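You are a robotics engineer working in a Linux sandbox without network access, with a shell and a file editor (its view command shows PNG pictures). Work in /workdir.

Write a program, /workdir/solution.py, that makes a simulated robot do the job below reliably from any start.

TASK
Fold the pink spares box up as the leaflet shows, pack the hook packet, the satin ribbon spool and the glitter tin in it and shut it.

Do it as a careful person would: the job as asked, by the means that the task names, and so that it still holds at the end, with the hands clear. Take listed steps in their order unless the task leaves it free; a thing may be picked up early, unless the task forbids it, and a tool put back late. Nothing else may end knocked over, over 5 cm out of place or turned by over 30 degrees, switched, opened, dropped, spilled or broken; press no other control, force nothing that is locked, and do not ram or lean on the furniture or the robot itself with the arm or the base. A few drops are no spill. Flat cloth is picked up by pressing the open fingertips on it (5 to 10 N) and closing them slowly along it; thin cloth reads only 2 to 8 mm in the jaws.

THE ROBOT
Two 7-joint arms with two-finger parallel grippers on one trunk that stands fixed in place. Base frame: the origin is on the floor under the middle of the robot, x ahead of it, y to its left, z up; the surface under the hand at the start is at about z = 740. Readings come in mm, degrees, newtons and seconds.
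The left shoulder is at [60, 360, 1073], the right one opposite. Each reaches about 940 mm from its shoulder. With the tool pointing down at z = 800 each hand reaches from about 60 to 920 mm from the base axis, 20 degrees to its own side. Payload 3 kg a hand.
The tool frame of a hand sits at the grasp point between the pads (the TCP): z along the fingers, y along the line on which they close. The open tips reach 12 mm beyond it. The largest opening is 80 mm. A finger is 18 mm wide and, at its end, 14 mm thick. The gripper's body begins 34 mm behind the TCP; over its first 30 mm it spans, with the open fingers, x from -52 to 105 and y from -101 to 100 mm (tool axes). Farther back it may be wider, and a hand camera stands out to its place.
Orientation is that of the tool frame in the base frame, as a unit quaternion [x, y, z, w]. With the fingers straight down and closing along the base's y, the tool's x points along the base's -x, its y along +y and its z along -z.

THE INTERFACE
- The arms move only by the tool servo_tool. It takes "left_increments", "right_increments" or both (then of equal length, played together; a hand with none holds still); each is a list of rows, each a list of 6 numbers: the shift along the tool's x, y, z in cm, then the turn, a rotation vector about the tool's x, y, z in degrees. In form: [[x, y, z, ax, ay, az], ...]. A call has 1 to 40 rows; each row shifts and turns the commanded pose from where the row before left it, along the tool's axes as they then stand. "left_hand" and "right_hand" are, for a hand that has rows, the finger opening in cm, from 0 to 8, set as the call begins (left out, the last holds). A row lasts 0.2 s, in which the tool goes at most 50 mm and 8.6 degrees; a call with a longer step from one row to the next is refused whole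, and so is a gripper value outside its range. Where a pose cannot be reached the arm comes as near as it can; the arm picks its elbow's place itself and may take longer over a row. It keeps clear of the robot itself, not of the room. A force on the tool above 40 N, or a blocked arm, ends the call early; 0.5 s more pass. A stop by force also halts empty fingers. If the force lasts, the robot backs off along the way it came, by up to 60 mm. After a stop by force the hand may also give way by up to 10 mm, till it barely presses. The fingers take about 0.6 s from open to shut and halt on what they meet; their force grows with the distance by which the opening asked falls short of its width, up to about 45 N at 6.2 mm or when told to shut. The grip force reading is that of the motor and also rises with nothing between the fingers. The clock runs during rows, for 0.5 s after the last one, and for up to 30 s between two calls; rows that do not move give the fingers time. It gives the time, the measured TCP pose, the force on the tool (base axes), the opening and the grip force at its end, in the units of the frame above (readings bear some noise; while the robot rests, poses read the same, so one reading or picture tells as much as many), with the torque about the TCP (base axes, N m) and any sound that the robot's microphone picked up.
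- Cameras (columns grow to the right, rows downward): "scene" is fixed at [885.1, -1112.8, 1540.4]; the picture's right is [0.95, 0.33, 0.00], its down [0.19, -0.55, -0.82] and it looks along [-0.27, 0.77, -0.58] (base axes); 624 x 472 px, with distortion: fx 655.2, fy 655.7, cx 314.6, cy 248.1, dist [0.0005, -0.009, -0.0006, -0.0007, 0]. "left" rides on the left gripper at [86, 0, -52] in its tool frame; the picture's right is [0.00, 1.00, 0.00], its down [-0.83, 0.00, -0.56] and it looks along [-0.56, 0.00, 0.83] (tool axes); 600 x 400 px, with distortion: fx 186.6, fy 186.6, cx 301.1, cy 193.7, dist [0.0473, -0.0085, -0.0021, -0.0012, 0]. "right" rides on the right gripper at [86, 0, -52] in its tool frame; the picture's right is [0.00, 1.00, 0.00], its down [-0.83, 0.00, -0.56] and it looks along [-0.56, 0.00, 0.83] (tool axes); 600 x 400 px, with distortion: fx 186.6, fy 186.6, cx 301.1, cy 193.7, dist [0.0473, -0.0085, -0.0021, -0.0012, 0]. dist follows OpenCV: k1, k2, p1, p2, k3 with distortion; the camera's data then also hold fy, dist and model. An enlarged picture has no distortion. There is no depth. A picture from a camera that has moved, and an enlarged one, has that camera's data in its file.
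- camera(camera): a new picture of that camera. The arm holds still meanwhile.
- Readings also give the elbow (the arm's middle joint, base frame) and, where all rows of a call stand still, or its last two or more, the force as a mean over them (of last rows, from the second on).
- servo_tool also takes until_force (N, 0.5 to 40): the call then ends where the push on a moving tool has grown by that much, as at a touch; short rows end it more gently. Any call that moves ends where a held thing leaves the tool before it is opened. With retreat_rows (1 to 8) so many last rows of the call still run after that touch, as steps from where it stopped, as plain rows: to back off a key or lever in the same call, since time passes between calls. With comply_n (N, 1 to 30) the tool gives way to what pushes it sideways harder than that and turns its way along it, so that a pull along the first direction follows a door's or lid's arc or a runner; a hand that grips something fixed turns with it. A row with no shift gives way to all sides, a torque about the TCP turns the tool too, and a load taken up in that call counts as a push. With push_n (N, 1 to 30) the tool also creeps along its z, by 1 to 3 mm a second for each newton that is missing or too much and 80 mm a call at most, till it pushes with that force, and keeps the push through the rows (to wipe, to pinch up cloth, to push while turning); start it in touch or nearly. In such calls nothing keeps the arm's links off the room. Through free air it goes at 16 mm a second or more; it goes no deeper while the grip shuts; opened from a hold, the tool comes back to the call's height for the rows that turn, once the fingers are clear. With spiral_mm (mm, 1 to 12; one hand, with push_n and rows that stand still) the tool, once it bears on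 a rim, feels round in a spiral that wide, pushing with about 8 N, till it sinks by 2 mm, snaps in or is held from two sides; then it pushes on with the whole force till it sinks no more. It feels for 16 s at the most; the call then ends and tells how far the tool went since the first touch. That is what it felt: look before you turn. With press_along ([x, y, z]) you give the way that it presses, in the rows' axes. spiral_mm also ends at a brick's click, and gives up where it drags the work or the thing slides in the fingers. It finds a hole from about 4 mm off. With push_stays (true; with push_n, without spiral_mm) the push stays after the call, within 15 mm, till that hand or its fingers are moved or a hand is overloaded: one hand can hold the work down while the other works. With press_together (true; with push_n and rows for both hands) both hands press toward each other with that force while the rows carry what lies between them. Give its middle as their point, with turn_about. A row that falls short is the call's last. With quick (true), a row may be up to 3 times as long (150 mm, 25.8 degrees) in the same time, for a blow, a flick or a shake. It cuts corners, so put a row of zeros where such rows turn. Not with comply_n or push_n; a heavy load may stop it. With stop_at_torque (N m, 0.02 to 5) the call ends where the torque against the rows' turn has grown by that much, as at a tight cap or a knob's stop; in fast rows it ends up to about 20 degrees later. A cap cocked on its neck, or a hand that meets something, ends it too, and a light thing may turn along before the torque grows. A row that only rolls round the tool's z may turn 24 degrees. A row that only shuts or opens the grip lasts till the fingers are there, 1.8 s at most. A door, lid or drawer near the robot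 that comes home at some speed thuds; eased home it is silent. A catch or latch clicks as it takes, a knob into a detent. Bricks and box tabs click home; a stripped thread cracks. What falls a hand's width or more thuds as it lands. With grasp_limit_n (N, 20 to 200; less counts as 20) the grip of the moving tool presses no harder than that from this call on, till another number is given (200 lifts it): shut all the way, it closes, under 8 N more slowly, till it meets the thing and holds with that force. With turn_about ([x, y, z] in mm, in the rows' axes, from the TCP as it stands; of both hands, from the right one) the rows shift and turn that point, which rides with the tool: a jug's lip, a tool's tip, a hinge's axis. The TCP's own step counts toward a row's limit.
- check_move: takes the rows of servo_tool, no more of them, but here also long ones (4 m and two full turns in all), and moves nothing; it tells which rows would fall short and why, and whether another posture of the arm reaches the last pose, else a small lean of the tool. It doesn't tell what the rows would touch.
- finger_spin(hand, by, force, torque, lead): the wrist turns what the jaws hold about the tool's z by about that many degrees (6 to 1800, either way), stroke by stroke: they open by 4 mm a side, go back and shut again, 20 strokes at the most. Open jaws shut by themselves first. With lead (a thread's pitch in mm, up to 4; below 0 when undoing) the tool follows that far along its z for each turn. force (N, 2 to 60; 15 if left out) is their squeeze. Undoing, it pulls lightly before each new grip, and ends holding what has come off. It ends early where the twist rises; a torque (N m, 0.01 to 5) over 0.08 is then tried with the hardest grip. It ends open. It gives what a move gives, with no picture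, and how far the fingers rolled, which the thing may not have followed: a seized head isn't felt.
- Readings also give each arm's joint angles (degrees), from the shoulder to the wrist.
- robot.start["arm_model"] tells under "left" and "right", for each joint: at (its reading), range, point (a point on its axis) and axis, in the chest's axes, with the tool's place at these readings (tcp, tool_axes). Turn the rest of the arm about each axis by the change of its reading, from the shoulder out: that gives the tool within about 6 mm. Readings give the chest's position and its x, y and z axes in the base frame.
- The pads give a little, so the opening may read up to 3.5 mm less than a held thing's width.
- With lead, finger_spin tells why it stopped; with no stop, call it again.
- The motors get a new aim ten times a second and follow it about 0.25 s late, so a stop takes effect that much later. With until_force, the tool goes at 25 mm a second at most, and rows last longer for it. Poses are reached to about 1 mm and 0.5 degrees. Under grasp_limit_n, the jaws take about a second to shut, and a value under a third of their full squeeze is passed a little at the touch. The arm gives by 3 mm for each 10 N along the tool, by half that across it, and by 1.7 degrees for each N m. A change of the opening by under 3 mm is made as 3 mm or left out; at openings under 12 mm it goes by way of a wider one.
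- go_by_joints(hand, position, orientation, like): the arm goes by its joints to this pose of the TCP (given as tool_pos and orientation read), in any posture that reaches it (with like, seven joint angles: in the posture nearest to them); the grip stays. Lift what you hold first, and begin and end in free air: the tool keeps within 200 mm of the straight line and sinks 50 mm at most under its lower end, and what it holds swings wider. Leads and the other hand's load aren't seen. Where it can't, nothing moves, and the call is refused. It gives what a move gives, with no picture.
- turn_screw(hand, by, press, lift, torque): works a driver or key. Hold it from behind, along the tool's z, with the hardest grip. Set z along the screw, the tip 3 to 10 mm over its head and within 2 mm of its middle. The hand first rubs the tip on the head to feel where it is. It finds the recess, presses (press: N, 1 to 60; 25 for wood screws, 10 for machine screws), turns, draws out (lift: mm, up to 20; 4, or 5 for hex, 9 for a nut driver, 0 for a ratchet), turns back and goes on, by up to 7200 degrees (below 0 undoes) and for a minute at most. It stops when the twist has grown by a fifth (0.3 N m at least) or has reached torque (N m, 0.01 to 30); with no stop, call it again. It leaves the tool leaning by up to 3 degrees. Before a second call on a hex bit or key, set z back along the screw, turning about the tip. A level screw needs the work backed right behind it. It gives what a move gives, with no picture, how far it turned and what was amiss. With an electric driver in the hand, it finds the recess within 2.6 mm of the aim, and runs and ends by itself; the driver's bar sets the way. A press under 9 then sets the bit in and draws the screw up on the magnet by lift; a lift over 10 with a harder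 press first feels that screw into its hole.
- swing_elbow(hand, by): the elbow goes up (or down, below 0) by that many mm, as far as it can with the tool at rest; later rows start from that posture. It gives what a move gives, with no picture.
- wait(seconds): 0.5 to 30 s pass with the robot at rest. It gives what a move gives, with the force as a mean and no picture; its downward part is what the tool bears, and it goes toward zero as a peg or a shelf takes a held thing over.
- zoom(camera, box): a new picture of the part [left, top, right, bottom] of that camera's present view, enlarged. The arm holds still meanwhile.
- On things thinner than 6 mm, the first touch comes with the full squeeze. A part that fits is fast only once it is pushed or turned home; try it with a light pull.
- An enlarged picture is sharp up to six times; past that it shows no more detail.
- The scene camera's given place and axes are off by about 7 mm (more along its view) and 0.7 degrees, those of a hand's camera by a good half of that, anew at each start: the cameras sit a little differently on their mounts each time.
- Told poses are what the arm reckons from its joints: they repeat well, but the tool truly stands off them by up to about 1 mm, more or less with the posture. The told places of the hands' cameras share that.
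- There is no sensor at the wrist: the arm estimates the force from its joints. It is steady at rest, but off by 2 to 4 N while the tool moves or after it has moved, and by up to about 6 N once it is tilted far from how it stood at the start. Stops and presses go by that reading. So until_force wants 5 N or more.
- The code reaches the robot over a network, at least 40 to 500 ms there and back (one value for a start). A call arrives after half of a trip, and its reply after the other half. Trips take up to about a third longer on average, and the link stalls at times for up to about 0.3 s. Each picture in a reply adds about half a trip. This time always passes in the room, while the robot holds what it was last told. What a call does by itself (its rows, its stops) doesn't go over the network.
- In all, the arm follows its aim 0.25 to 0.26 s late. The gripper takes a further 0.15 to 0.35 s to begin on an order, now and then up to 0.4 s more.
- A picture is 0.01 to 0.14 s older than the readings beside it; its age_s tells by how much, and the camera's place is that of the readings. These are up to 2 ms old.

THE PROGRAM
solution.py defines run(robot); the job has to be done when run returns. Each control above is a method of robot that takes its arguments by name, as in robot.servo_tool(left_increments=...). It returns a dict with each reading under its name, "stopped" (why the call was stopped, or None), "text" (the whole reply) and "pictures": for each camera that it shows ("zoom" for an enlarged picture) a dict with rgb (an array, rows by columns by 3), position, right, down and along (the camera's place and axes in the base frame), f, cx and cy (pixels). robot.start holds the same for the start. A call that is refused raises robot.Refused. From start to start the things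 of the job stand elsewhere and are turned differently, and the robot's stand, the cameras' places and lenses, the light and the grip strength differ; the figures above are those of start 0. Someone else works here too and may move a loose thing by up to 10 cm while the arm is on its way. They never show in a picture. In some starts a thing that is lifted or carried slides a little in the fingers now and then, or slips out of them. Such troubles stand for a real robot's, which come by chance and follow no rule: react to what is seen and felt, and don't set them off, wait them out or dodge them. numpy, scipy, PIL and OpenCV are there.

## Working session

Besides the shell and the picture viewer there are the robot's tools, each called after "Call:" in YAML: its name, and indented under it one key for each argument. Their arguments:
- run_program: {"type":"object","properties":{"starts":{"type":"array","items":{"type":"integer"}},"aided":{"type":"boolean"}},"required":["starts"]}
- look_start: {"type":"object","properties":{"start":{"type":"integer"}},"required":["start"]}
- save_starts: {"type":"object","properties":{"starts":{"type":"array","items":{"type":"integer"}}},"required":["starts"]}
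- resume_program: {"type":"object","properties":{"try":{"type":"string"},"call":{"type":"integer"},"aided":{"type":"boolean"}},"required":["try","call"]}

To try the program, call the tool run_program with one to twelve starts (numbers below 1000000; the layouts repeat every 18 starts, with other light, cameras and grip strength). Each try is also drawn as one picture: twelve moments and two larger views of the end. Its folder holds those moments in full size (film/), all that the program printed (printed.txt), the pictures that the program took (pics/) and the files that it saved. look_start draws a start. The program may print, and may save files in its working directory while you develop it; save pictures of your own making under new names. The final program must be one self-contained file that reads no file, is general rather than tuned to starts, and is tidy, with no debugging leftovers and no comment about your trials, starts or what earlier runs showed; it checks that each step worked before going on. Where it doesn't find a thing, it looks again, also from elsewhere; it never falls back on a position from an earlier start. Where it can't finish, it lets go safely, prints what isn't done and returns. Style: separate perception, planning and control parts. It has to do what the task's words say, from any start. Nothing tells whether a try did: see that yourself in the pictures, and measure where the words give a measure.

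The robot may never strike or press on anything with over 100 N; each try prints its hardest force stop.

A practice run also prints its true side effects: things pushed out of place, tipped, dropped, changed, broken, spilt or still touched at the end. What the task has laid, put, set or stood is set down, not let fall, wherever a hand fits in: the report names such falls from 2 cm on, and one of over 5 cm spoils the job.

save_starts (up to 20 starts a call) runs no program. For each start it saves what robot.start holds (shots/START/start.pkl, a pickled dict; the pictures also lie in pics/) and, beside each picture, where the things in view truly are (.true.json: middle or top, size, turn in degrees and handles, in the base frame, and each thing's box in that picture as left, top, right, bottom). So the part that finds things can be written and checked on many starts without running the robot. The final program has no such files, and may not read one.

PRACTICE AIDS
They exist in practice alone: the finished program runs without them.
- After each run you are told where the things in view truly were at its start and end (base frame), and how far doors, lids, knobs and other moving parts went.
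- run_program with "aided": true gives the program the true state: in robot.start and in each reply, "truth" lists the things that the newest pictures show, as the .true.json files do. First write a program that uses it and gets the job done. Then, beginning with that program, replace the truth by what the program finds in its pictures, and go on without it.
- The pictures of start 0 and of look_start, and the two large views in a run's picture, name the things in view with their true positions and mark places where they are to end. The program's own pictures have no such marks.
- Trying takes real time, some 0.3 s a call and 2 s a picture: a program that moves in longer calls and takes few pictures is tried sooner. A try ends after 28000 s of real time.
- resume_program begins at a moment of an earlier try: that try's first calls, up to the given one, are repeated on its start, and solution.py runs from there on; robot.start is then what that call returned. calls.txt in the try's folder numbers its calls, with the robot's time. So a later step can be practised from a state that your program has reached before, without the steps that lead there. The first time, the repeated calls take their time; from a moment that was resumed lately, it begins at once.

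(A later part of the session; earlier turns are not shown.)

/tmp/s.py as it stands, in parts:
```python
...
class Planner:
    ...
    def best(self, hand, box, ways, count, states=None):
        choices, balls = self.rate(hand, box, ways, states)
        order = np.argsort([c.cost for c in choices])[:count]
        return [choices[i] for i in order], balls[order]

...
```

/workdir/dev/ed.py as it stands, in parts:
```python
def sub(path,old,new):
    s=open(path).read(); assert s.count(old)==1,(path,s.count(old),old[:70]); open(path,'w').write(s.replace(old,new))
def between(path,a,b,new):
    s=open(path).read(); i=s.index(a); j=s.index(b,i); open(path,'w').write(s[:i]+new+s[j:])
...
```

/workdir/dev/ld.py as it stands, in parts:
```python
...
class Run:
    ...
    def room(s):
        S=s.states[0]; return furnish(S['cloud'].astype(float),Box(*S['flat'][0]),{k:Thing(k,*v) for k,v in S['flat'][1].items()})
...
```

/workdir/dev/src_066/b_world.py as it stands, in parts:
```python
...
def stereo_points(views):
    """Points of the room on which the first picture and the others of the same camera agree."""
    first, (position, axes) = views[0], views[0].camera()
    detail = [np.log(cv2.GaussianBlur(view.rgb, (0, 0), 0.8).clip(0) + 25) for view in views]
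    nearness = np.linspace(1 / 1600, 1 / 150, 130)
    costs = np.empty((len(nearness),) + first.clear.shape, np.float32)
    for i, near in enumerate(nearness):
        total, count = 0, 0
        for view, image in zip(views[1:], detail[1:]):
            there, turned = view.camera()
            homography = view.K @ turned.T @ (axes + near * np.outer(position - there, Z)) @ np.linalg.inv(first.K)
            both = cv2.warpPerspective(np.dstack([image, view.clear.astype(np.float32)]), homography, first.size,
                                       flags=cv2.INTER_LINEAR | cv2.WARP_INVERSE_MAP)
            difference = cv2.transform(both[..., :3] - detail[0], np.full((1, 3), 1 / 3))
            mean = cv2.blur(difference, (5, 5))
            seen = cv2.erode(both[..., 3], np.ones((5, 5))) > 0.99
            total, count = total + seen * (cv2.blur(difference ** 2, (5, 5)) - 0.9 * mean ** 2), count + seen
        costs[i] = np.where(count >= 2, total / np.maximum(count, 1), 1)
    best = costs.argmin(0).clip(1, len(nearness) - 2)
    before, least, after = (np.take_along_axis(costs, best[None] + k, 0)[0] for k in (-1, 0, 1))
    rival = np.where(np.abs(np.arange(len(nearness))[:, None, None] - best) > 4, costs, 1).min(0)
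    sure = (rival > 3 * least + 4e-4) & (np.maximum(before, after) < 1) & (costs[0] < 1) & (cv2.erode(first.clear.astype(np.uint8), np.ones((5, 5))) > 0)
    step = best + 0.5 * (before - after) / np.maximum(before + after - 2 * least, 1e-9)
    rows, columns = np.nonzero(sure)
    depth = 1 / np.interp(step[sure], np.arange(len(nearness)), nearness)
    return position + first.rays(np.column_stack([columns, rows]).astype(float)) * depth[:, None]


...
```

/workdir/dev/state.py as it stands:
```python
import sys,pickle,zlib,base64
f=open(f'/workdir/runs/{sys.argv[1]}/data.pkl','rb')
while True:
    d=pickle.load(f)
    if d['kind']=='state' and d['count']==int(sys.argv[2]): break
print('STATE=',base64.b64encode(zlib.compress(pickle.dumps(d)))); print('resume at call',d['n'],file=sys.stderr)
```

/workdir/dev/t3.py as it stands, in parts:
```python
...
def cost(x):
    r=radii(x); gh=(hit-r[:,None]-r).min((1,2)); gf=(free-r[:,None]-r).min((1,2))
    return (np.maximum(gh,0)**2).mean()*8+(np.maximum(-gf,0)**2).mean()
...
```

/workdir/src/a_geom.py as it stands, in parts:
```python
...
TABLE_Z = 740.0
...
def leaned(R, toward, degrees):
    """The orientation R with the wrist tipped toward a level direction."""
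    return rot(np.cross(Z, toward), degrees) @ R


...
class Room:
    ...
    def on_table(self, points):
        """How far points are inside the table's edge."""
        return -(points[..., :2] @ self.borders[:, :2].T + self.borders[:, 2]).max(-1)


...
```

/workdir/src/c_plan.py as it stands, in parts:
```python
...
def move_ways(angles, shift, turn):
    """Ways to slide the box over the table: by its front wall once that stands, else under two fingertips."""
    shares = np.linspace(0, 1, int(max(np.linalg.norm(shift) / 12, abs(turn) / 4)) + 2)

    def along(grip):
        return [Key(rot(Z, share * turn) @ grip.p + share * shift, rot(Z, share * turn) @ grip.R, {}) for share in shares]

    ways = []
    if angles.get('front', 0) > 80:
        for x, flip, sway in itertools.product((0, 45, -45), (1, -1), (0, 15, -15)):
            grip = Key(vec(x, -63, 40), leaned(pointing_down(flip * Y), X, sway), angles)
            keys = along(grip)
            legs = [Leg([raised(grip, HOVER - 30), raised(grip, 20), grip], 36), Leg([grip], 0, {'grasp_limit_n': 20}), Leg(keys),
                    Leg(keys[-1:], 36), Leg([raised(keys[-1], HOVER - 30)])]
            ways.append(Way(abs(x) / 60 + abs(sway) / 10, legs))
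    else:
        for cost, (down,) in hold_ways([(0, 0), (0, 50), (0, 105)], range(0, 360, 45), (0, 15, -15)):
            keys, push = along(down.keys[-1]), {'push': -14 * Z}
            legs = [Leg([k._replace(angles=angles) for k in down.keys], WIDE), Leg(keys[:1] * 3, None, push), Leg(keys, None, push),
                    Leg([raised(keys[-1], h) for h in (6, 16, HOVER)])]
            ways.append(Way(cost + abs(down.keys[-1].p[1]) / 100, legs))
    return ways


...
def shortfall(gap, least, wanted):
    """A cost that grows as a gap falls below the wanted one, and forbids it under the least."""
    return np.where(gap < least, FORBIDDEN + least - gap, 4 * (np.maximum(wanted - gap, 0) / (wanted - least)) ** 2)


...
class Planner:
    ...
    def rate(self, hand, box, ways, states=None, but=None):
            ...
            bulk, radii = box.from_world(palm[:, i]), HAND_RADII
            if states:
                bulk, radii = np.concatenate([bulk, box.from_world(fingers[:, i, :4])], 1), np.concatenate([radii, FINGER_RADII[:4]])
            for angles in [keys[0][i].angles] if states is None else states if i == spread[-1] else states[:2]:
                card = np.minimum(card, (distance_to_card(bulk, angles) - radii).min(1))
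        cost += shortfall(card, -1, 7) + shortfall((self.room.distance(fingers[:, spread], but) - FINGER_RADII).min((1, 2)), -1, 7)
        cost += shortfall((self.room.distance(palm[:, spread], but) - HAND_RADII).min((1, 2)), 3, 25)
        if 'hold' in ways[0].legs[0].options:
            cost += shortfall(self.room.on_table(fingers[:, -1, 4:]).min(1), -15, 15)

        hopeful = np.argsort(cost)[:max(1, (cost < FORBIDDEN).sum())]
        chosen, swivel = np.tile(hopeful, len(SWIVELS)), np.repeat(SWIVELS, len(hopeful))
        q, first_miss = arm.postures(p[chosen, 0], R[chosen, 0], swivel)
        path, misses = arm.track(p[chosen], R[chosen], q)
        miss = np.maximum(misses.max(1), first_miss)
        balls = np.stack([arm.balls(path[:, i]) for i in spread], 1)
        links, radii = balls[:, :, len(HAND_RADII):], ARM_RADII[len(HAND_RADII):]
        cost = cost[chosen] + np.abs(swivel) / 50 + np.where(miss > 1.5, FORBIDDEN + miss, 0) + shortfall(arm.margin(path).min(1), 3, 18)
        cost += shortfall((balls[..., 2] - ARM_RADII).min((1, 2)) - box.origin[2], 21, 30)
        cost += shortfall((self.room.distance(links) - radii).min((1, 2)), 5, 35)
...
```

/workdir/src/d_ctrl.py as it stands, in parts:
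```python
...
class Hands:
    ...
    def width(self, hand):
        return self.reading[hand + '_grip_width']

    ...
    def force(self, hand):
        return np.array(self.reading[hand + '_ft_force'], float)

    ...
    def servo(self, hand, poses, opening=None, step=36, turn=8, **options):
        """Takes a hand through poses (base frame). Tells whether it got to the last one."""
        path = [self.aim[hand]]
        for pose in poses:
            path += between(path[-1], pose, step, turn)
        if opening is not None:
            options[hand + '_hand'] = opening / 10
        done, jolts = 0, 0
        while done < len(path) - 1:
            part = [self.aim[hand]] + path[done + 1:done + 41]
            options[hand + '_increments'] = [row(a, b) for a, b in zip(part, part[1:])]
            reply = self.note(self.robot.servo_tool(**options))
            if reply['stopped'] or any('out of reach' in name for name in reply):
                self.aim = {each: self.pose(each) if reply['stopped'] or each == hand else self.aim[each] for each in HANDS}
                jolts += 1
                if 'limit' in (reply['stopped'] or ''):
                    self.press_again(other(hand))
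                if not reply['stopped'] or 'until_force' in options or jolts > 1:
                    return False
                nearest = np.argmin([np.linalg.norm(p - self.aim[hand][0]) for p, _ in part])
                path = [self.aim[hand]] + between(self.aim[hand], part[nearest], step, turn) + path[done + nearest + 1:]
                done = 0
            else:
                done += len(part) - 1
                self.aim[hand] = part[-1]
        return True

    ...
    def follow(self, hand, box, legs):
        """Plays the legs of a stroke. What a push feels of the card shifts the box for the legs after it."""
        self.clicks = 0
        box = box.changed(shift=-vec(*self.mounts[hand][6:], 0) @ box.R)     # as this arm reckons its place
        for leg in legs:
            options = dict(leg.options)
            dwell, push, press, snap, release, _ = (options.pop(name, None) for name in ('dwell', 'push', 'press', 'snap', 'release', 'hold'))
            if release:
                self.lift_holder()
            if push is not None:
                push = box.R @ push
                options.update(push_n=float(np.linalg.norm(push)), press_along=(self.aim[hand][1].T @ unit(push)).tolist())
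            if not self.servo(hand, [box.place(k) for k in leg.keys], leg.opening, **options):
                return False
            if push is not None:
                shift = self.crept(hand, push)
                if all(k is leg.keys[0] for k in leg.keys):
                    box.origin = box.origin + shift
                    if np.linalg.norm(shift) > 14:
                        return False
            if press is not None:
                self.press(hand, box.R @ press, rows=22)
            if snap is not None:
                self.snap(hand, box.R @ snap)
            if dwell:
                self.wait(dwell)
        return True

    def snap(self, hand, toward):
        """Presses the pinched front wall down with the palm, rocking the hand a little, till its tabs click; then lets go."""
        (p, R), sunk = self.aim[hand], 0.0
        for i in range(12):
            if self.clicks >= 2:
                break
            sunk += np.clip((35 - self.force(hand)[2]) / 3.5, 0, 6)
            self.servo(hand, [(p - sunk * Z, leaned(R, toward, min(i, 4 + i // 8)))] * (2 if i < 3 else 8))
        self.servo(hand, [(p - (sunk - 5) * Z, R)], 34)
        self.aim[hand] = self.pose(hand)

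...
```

View /workdir/dev/m.png

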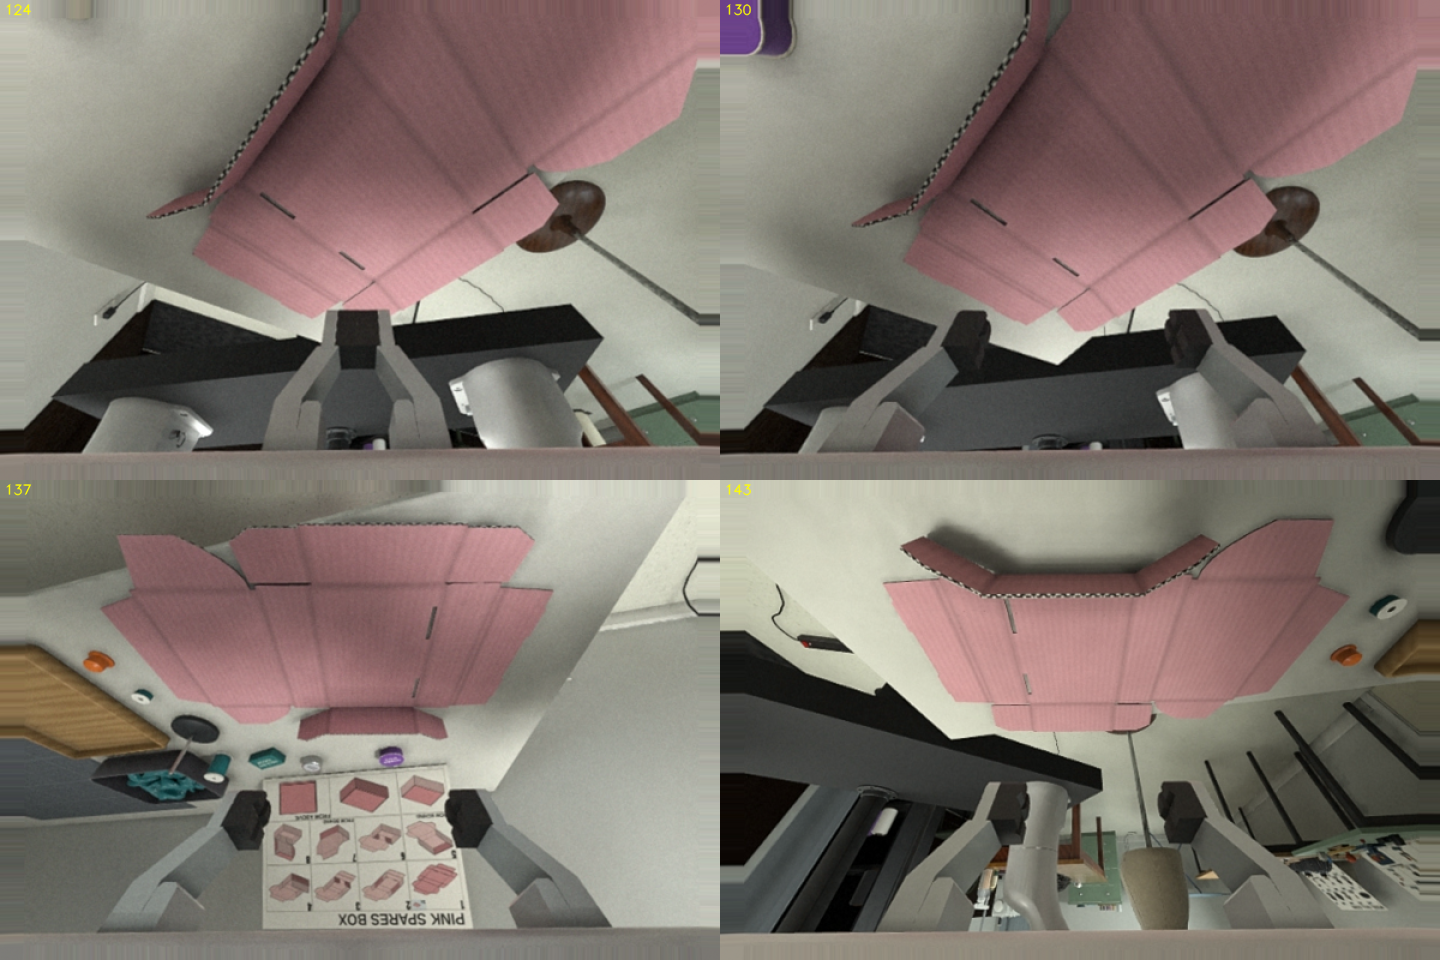

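```bash
cd /workdir; cp -r src dev/src_067; cat dev/ed.py; cat mk.sh; cd dev; cat > e1.py <<'E'
from ed import *
sub(w,"first.clear.shape, np.float32)","first.clear.shape, np.float16)")
between(w,"    best = costs.argmin(0)","    step = best",'''    best = costs.argmin(0).clip(1, len(nearness) - 2)
    before, least, after = (np.take_along_axis(costs, best[None] + k, 0)[0].astype(float) for k in (-1, 0, 1))
    sure = (np.maximum(before, after) < 1) & (costs[0] < 1) & (cv2.erode(first.clear.astype(np.uint8), np.ones((5, 5))) > 0)
    for i, rival in enumerate(costs):
        sure &= (np.abs(best - i) <= 4) | (rival > 3 * least + 4e-4)
''')
sub(c,'''            cost += shortfall(self.room.on_table(fingers[:, -1, 4:]).min(1), -15, 15)
''','''            cost += shortfall(self.room.on_table(fingers[:, -1, 4:]).min(1), -15, 15)
        tips = fingers[:, :, 4:]        # those at the height of the table could catch on its edge
        cost += np.minimum(shortfall(np.where(tips[..., 2] < TABLE_Z + 10.5, self.room.on_table(tips), np.inf).min((1, 2)), 2, 20), 15)
''')
sub(c,"np.linalg.norm(shift) / 12, abs(turn) / 4)","np.linalg.norm(shift) / 7, abs(turn) / 3)")
between(d,"        (p, R), sunk = self.aim[hand], 0.0","        self.servo(hand, [(p - (sunk - 5)",'''        (p, R), sunk, bearing = self.aim[hand], 0.0, True
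        for i in range(15):
            if self.clicks >= 2:
                break
            sunk += np.clip((35 - np.linalg.norm(self.force(hand))) / 3.5, -1, 6) if bearing else -2
            eased = None if i < 6 else (14, 8, None)[i % 3]       # the pinch itself can keep the wall from sinking
            bearing = self.servo(hand, [(p - sunk * Z, leaned(R, toward, min(i, 4)))] * (2 if i < 3 else 8), eased)
''')
sub(d,"                jolts += 1\n","                jolts += 0.25 if 'left the tool' in (reply['stopped'] or '') else 1\n")
sub(d,'''        for leg in legs:
            options = dict(leg.options)
''','''        if legs[0].opening is not None and abs(legs[0].opening - self.width(hand)) > 8:
            self.servo(hand, [self.aim[hand]], legs[0].opening, grasp_limit_n=200)
        for leg in legs:
            options = dict(leg.options)
''')
E
python3 e1.py; python3 mem.py | head -6; grep -n "jolts" ../src/d_ctrl.py
```

```text
def sub(path,old,new):
    s=open(path).read(); assert s.count(old)==1,(path,s.count(old),old[:70]); open(path,'w').write(s.replace(old,new))
def between(path,a,b,new):
    s=open(path).read(); i=s.index(a); j=s.index(b,i); open(path,'w').write(s[:i]+new+s[j:])
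g,see,w,c,d,e,h=['/workdir/'+p for p in('src/a_geom.py','src/b_see.py','src/b_world.py','src/c_plan.py','src/d_ctrl.py','src/e_job.py','dev/h.py')]
#!/bin/bash
# ./mk.sh CHEAT [LAST] [run_dir step]: practice build
cd /workdir; { cat src/[a-e]_*.py; echo "CHEAT=${1:-0}; LAST=${2:-99}"; [ -n "$3" ] && python3 dev/state.py $3 $4; cat dev/h.py $EXTRA; } > solution.py; python3 -m py_compile solution.py
base 98
views kept 120 peak 139 rss 253 0.5s
search kept 0 peak 102 rss 254 2.4s
fit kept 0 peak 18 rss 255 1.9s
stereo kept 0 peak 140 rss 268 2.4s
13297 [706.9  55.6 561.9]
52:        done, jolts = 0, 0
59:                jolts += 0.25 if 'left the tool' in (reply['stopped'] or '') else 1
62:                if not reply['stopped'] or 'until_force' in options or jolts > 1:
```

```bash
cd /workdir; export OMP_NUM_THREADS=1 OPENBLAS_NUM_THREADS=1; cat dev/s5.py; (cd dev; python3 s5.py 0 1 2 3 4 5 6 7 8 > /tmp/a.txt 2>&1 & python3 s5.py 9 10 11 12 13 14 15 16 17 > /tmp/b.txt 2>&1; wait); cat /tmp/a.txt /tmp/b.txt | cut -c1-260
```

```text
"""offline plan check on surveyed rooms: python3 dev/s5.py N.."""
exec(open('/workdir/dev/ld.py').read())
LOUD=int(os.environ.get('LOUD',99))
def walk(n):
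    pl,b=world(n); out=[]; t=time.time()
    def step(S):
        nonlocal b
        S=list(itertools.dropwhile(lambda s:s.done(b),S))
        t0=time.time(); m=pl.better_place(b,lambda bb,lim:pl.strain(bb,S,lim))
        if m: b=b.changed(shift=m[0],turn=m[1]); out.append(f'MOVE{m[0][:2].round()}{m[1]}({m[2].cost:.0f})')
        for s in S:
            p=pl.pair(b,s.ways(b.angles),s.holds); out.append(f"{s.creases[0].replace('front ear','fe').replace('back ear','be').replace('side','s').replace('wing','w') if s is S[0] else ''}:{p.cost:.0f}{p.work.hand[0] if p.work else ''}"+(explain(pl,b,p) if p.cost>LOUD and p.work else '')); b=b.changed(s.leaves)
        if time.time()-t0>15: out.append(f'[{time.time()-t0:.0f}s]')
    for S in folding_steps(): step(S)
    packed={}; lay=0
    for k in SHAPES:
        r=pl.transfer(b,pl.room.things[k],packed,lay)
        if r.cost>22:
            m=pl.better_spot(b,pl.room.things[k],packed,lay)
            if m: out.append(f'FETCH{m[0][:2].round()}({m[1].cost:.0f})'); pl.room.things[k].foot=pl.room.things[k].foot+m[0]; r=pl.transfer(b,pl.room.things[k],packed,lay)
        if r.grip is None: out.append(k+' NO SLOT'); continue
        c,g,pick,slots=r; lay=g.across if k==PACKET else lay; packed[k]=slots[0][1]; del pl.room.things[k]
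        out.append(f'{k[:4]}:{pick.cost:.0f}+{c-pick.cost:.0f}{pick.hand[0]}/{g.across},{g.lean},s{slots[0][0]:.0f}')
    step(SHUT); print(n,*out,f'{time.time()-t:.0f}s',flush=True)
if __name__=='__main__':
    for n in sys.argv[1:]: walk(n)
0 s+:3r s-:6r :5r s+:2r MOVE[28. 28.]0(0) fe+:3r fe-:0r inner:1r :1r :4r be+:2r be-:1r w+:4l w-:5r flap:3l :1l w-:2r w+:4l back:3l :1l hook:0+1r/0,0,s0 sati:0+1r/0,0,s0 glit:0+2r/0,0,s0 MOVE[28. 28.]0(0) lid:7l 31s
1 s+:2l s-:3r :0r s+:1l fe+:2l fe-:0r inner:0r :0r :3r be+:5l be-:7r w+:8l MOVE[ -0. -85.]0(0) w-:5r MOVE[ -0. -40.]0(0) flap:3l :2l w-:1r w+:1l back:2l :4r hook:1+2l/1,0,s0 sati:1+0r/0,11,s0 glit:0+1l/0,0,s0 lid:5r 37s
2 s+:3r s-:3l :1l s+:2r fe+:2l fe-:1l inner:1l :1l :4l be+:2r be-:1l MOVE[-28. -28.]0(0) w+:3r w-:7r flap:2r :2r w-:2r w+:3r back:1r :0r hook:0+1r/0,0,s0 sati:0+1r/0,0,s0 glit:7+0r/0,-28,s0 lid:3r 27s
3 s+:3l s-:2r :1r s+:2l fe+:1r fe-:0r inner:1r :0r :4r be+:2r be-:2r w+:4l w-:10r flap:3l :1l w-:8l w+:1l back:1l :2l hook:0+1l/0,0,s0 sati:0+1r/0,0,s0 glit:0+2r/0,0,s0 lid:4l 28s
4 s+:3l s-:5r :3r s+:1l fe+:1r fe-:0r inner:1r :0r :4r be+:2r be-:2r w+:4l w-:7r MOVE[-28. -28.]0(0) flap:4l :1l w-:3l w+:2l back:1l :4l hook:0+1r/0,0,s0 sati:0+1r/0,0,s0 glit:0+2r/0,0,s0 MOVE[28. 28.]0(0) lid:6l 33s
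5 s+:2l s-:3r :0r s+:1l fe+:1l fe-:0r inner:1l :1r :5r be+:2l be-:4r w+:6l w-:10r MOVE[ -0. -85.]0(0) flap:12r :3r w-:1r w+:3l back:2r :6r hook:1+0l/0,-11,s0 sati:0+1l/0,0,s0 glit:0+2l/0,0,s0 MOVE[-40.   0.]0(0) lid:3r 36s
6 s+:3l s-:3r :1r s+:1l fe+:1r fe-:0r inner:1r :1r :4r be+:3r be-:1r w+:6l MOVE[40.  0.]0(0) w-:12r flap:3l :3l w-:4r w+:0l back:1l :2l hook:0+2r/1,0,s0 sati:0+1l/0,0,s0 glit:0+1l/0,0,s0 lid:2l 27s
7 s+:3l s-:2r :1r s+:0l fe+:2l fe-:0r inner:2r :1r :6r be+:2l be-:2r w+:4l MOVE[40.  0.]0(0) w-:6r MOVE[-28. -28.]0(0) flap:6r :3l w-:1r w+:1l back:1l :2l hook:7+0r/0,-35,s0 sati:0+1l/0,0,s0 glit:4+0l/0,-28,s0 MOVE[28. 28.]0(0) lid:4l 34s
8 s+:3l s-:3r :3r s+:2l fe+:1r fe-:0r inner:1r :1r :4r be+:2r be-:1r w+:4l w-:8r flap:5l :3l w-:5r w+:1l MOVE[28. 28.]0(0) back:2l :2l hook:1+0r/0,11,s0 sati:0+1r/0,0,s0 glit:0+2r/0,0,s0 MOVE[28. 28.]0(0) lid:4l 28s
9 s+:3l s-:4r :2r s+:5r fe+:1r fe-:1r inner:1r :0r :4r be+:3r be-:1r w+:3l w-:5r flap:2l :1l w-:2r w+:3l back:3l :3l hook:1+1r/0,0,s0 sati:2+0r/0,11,s0 glit:1+2l/0,0,s0 lid:4l 29s
10 s+:3l s-:3r :1r s+:0l fe+:1r fe-:0r inner:1r :1r :5r be+:3r be-:1r MOVE[-40.   0.]0(0) w+:11l MOVE[85.  0.]0(0) w-:4r MOVE[-28. -28.]0(0) flap:10r :3l w-:2r w+:0l back:1l :2l hook:0+1r/0,0,s0 sati:0+1r/0,0,s0 glit:0+2r/0,0,s0 lid:3l 45s
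11 s+:2l s-:9r :2r MOVE[28. 28.]0(0) s+:5l fe+:2r fe-:0r inner:1r :1r :4r be+:2r be-:1r w+:3l w-:5r flap:2l :1l w-:2r w+:2l back:3l :2l hook:3+0r/1,-21,s0 sati:0+1l/0,0,s0 glit:6+0r/0,-35,s0 MOVE[28. 28.]0(0) lid:3l 31s
12 s+:3l s-:3r :1r s+:1l fe+:1r fe-:0r inner:1r :2r :5r be+:3l be-:3r w+:8l MOVE[85.  0.]0(0) w-:5r flap:8l :3l w-:5r w+:1l back:1l :2l hook:0+2r/1,0,s0 sati:0+1l/0,0,s0 glit:0+1r/0,0,s0 lid:3l 34s
13 s+:2l MOVE[ -0. -40.]0(0) s-:11r :3r s+:1l fe+:2r fe-:0r inner:1r :1r :4r be+:2r be-:1r w+:4l MOVE[40.  0.]0(0) w-:4r flap:2l :1l w-:1r w+:1l MOVE[ 0. 40.]0(0) back:2l :4l hook:0+1r/0,0,s0 sati:0+1r/0,0,s0 glit:3+0r/0,-21,s0 MOVE[28. 28.]20(0) lid:3l 42s
14 MOVE[-40.   0.]0(0) s+:4r s-:4l :2l s+:4r fe+:2l fe-:1l inner:1l :1l :5l be+:1r be-:1l w+:7r w-:5r flap:4r :3r w-:4r MOVE[-28. -28.]0(0) w+:2r back:1r :0r hook:1+1r/1,11,s0 sati:0+1l/0,0,s0 glit:0+1r/0,0,s0 lid:3r 27s
15 s+:3l s-:3r :1r s+:1l fe+:1r fe-:0r inner:1r :2r :6r be+:3r be-:1r w+:7l MOVE[40.  0.]0(0) w-:6r flap:3l :3l w-:3r w+:0l back:1l :2l hook:0+1r/0,0,s0 sati:0+1l/0,0,s0 glit:0+2l/0,0,s0 lid:3l 28s
16 s+:2l s-:3r :1r s+:2l fe+:1r fe-:0r inner:1r :1r :4r be+:2r be-:1r w+:3l w-:5r MOVE[ -0. -40.]0(0) flap:7l :1l w-:2r w+:4l MOVE[28. 28.]0(0) back:7l :2l FETCH[-66. -24.](2) hook:1+0r/0,-11,s0 sati:2+0r/0,11,s0 glit:1+1r/0,11,s0 MOVE[60. 60.]0(0) lid:4l 45s
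17 s+:3l s-:3r :2r s+:2l fe+:1r fe-:0r inner:0r :1r :4r be+:3r be-:1r w+:3l w-:5r flap:2l :1l w-:2r w+:3l back:1l :3l hook:4+0r/0,-28,s0 sati:0+1l/0,0,s0 glit:1+1l/0,11,s0 lid:4l 27s
```

```bash
cd /workdir; export OMP_NUM_THREADS=1 OPENBLAS_NUM_THREADS=1; ./mk.sh 0; cp -r src dev/src_068; python3 dev/fake.py 3 | tail -5 | cut -c1-150
```

```text
#529 928s   ok l cost 1 hold [-84 -73] [-5 -5 -7]
#531 928s   see lr moved 0 off 0.0 sup 1.00 back 88/nan lid 93/nan flap 86/nan
#531 928s DONE 
#537 941s end real 43
```

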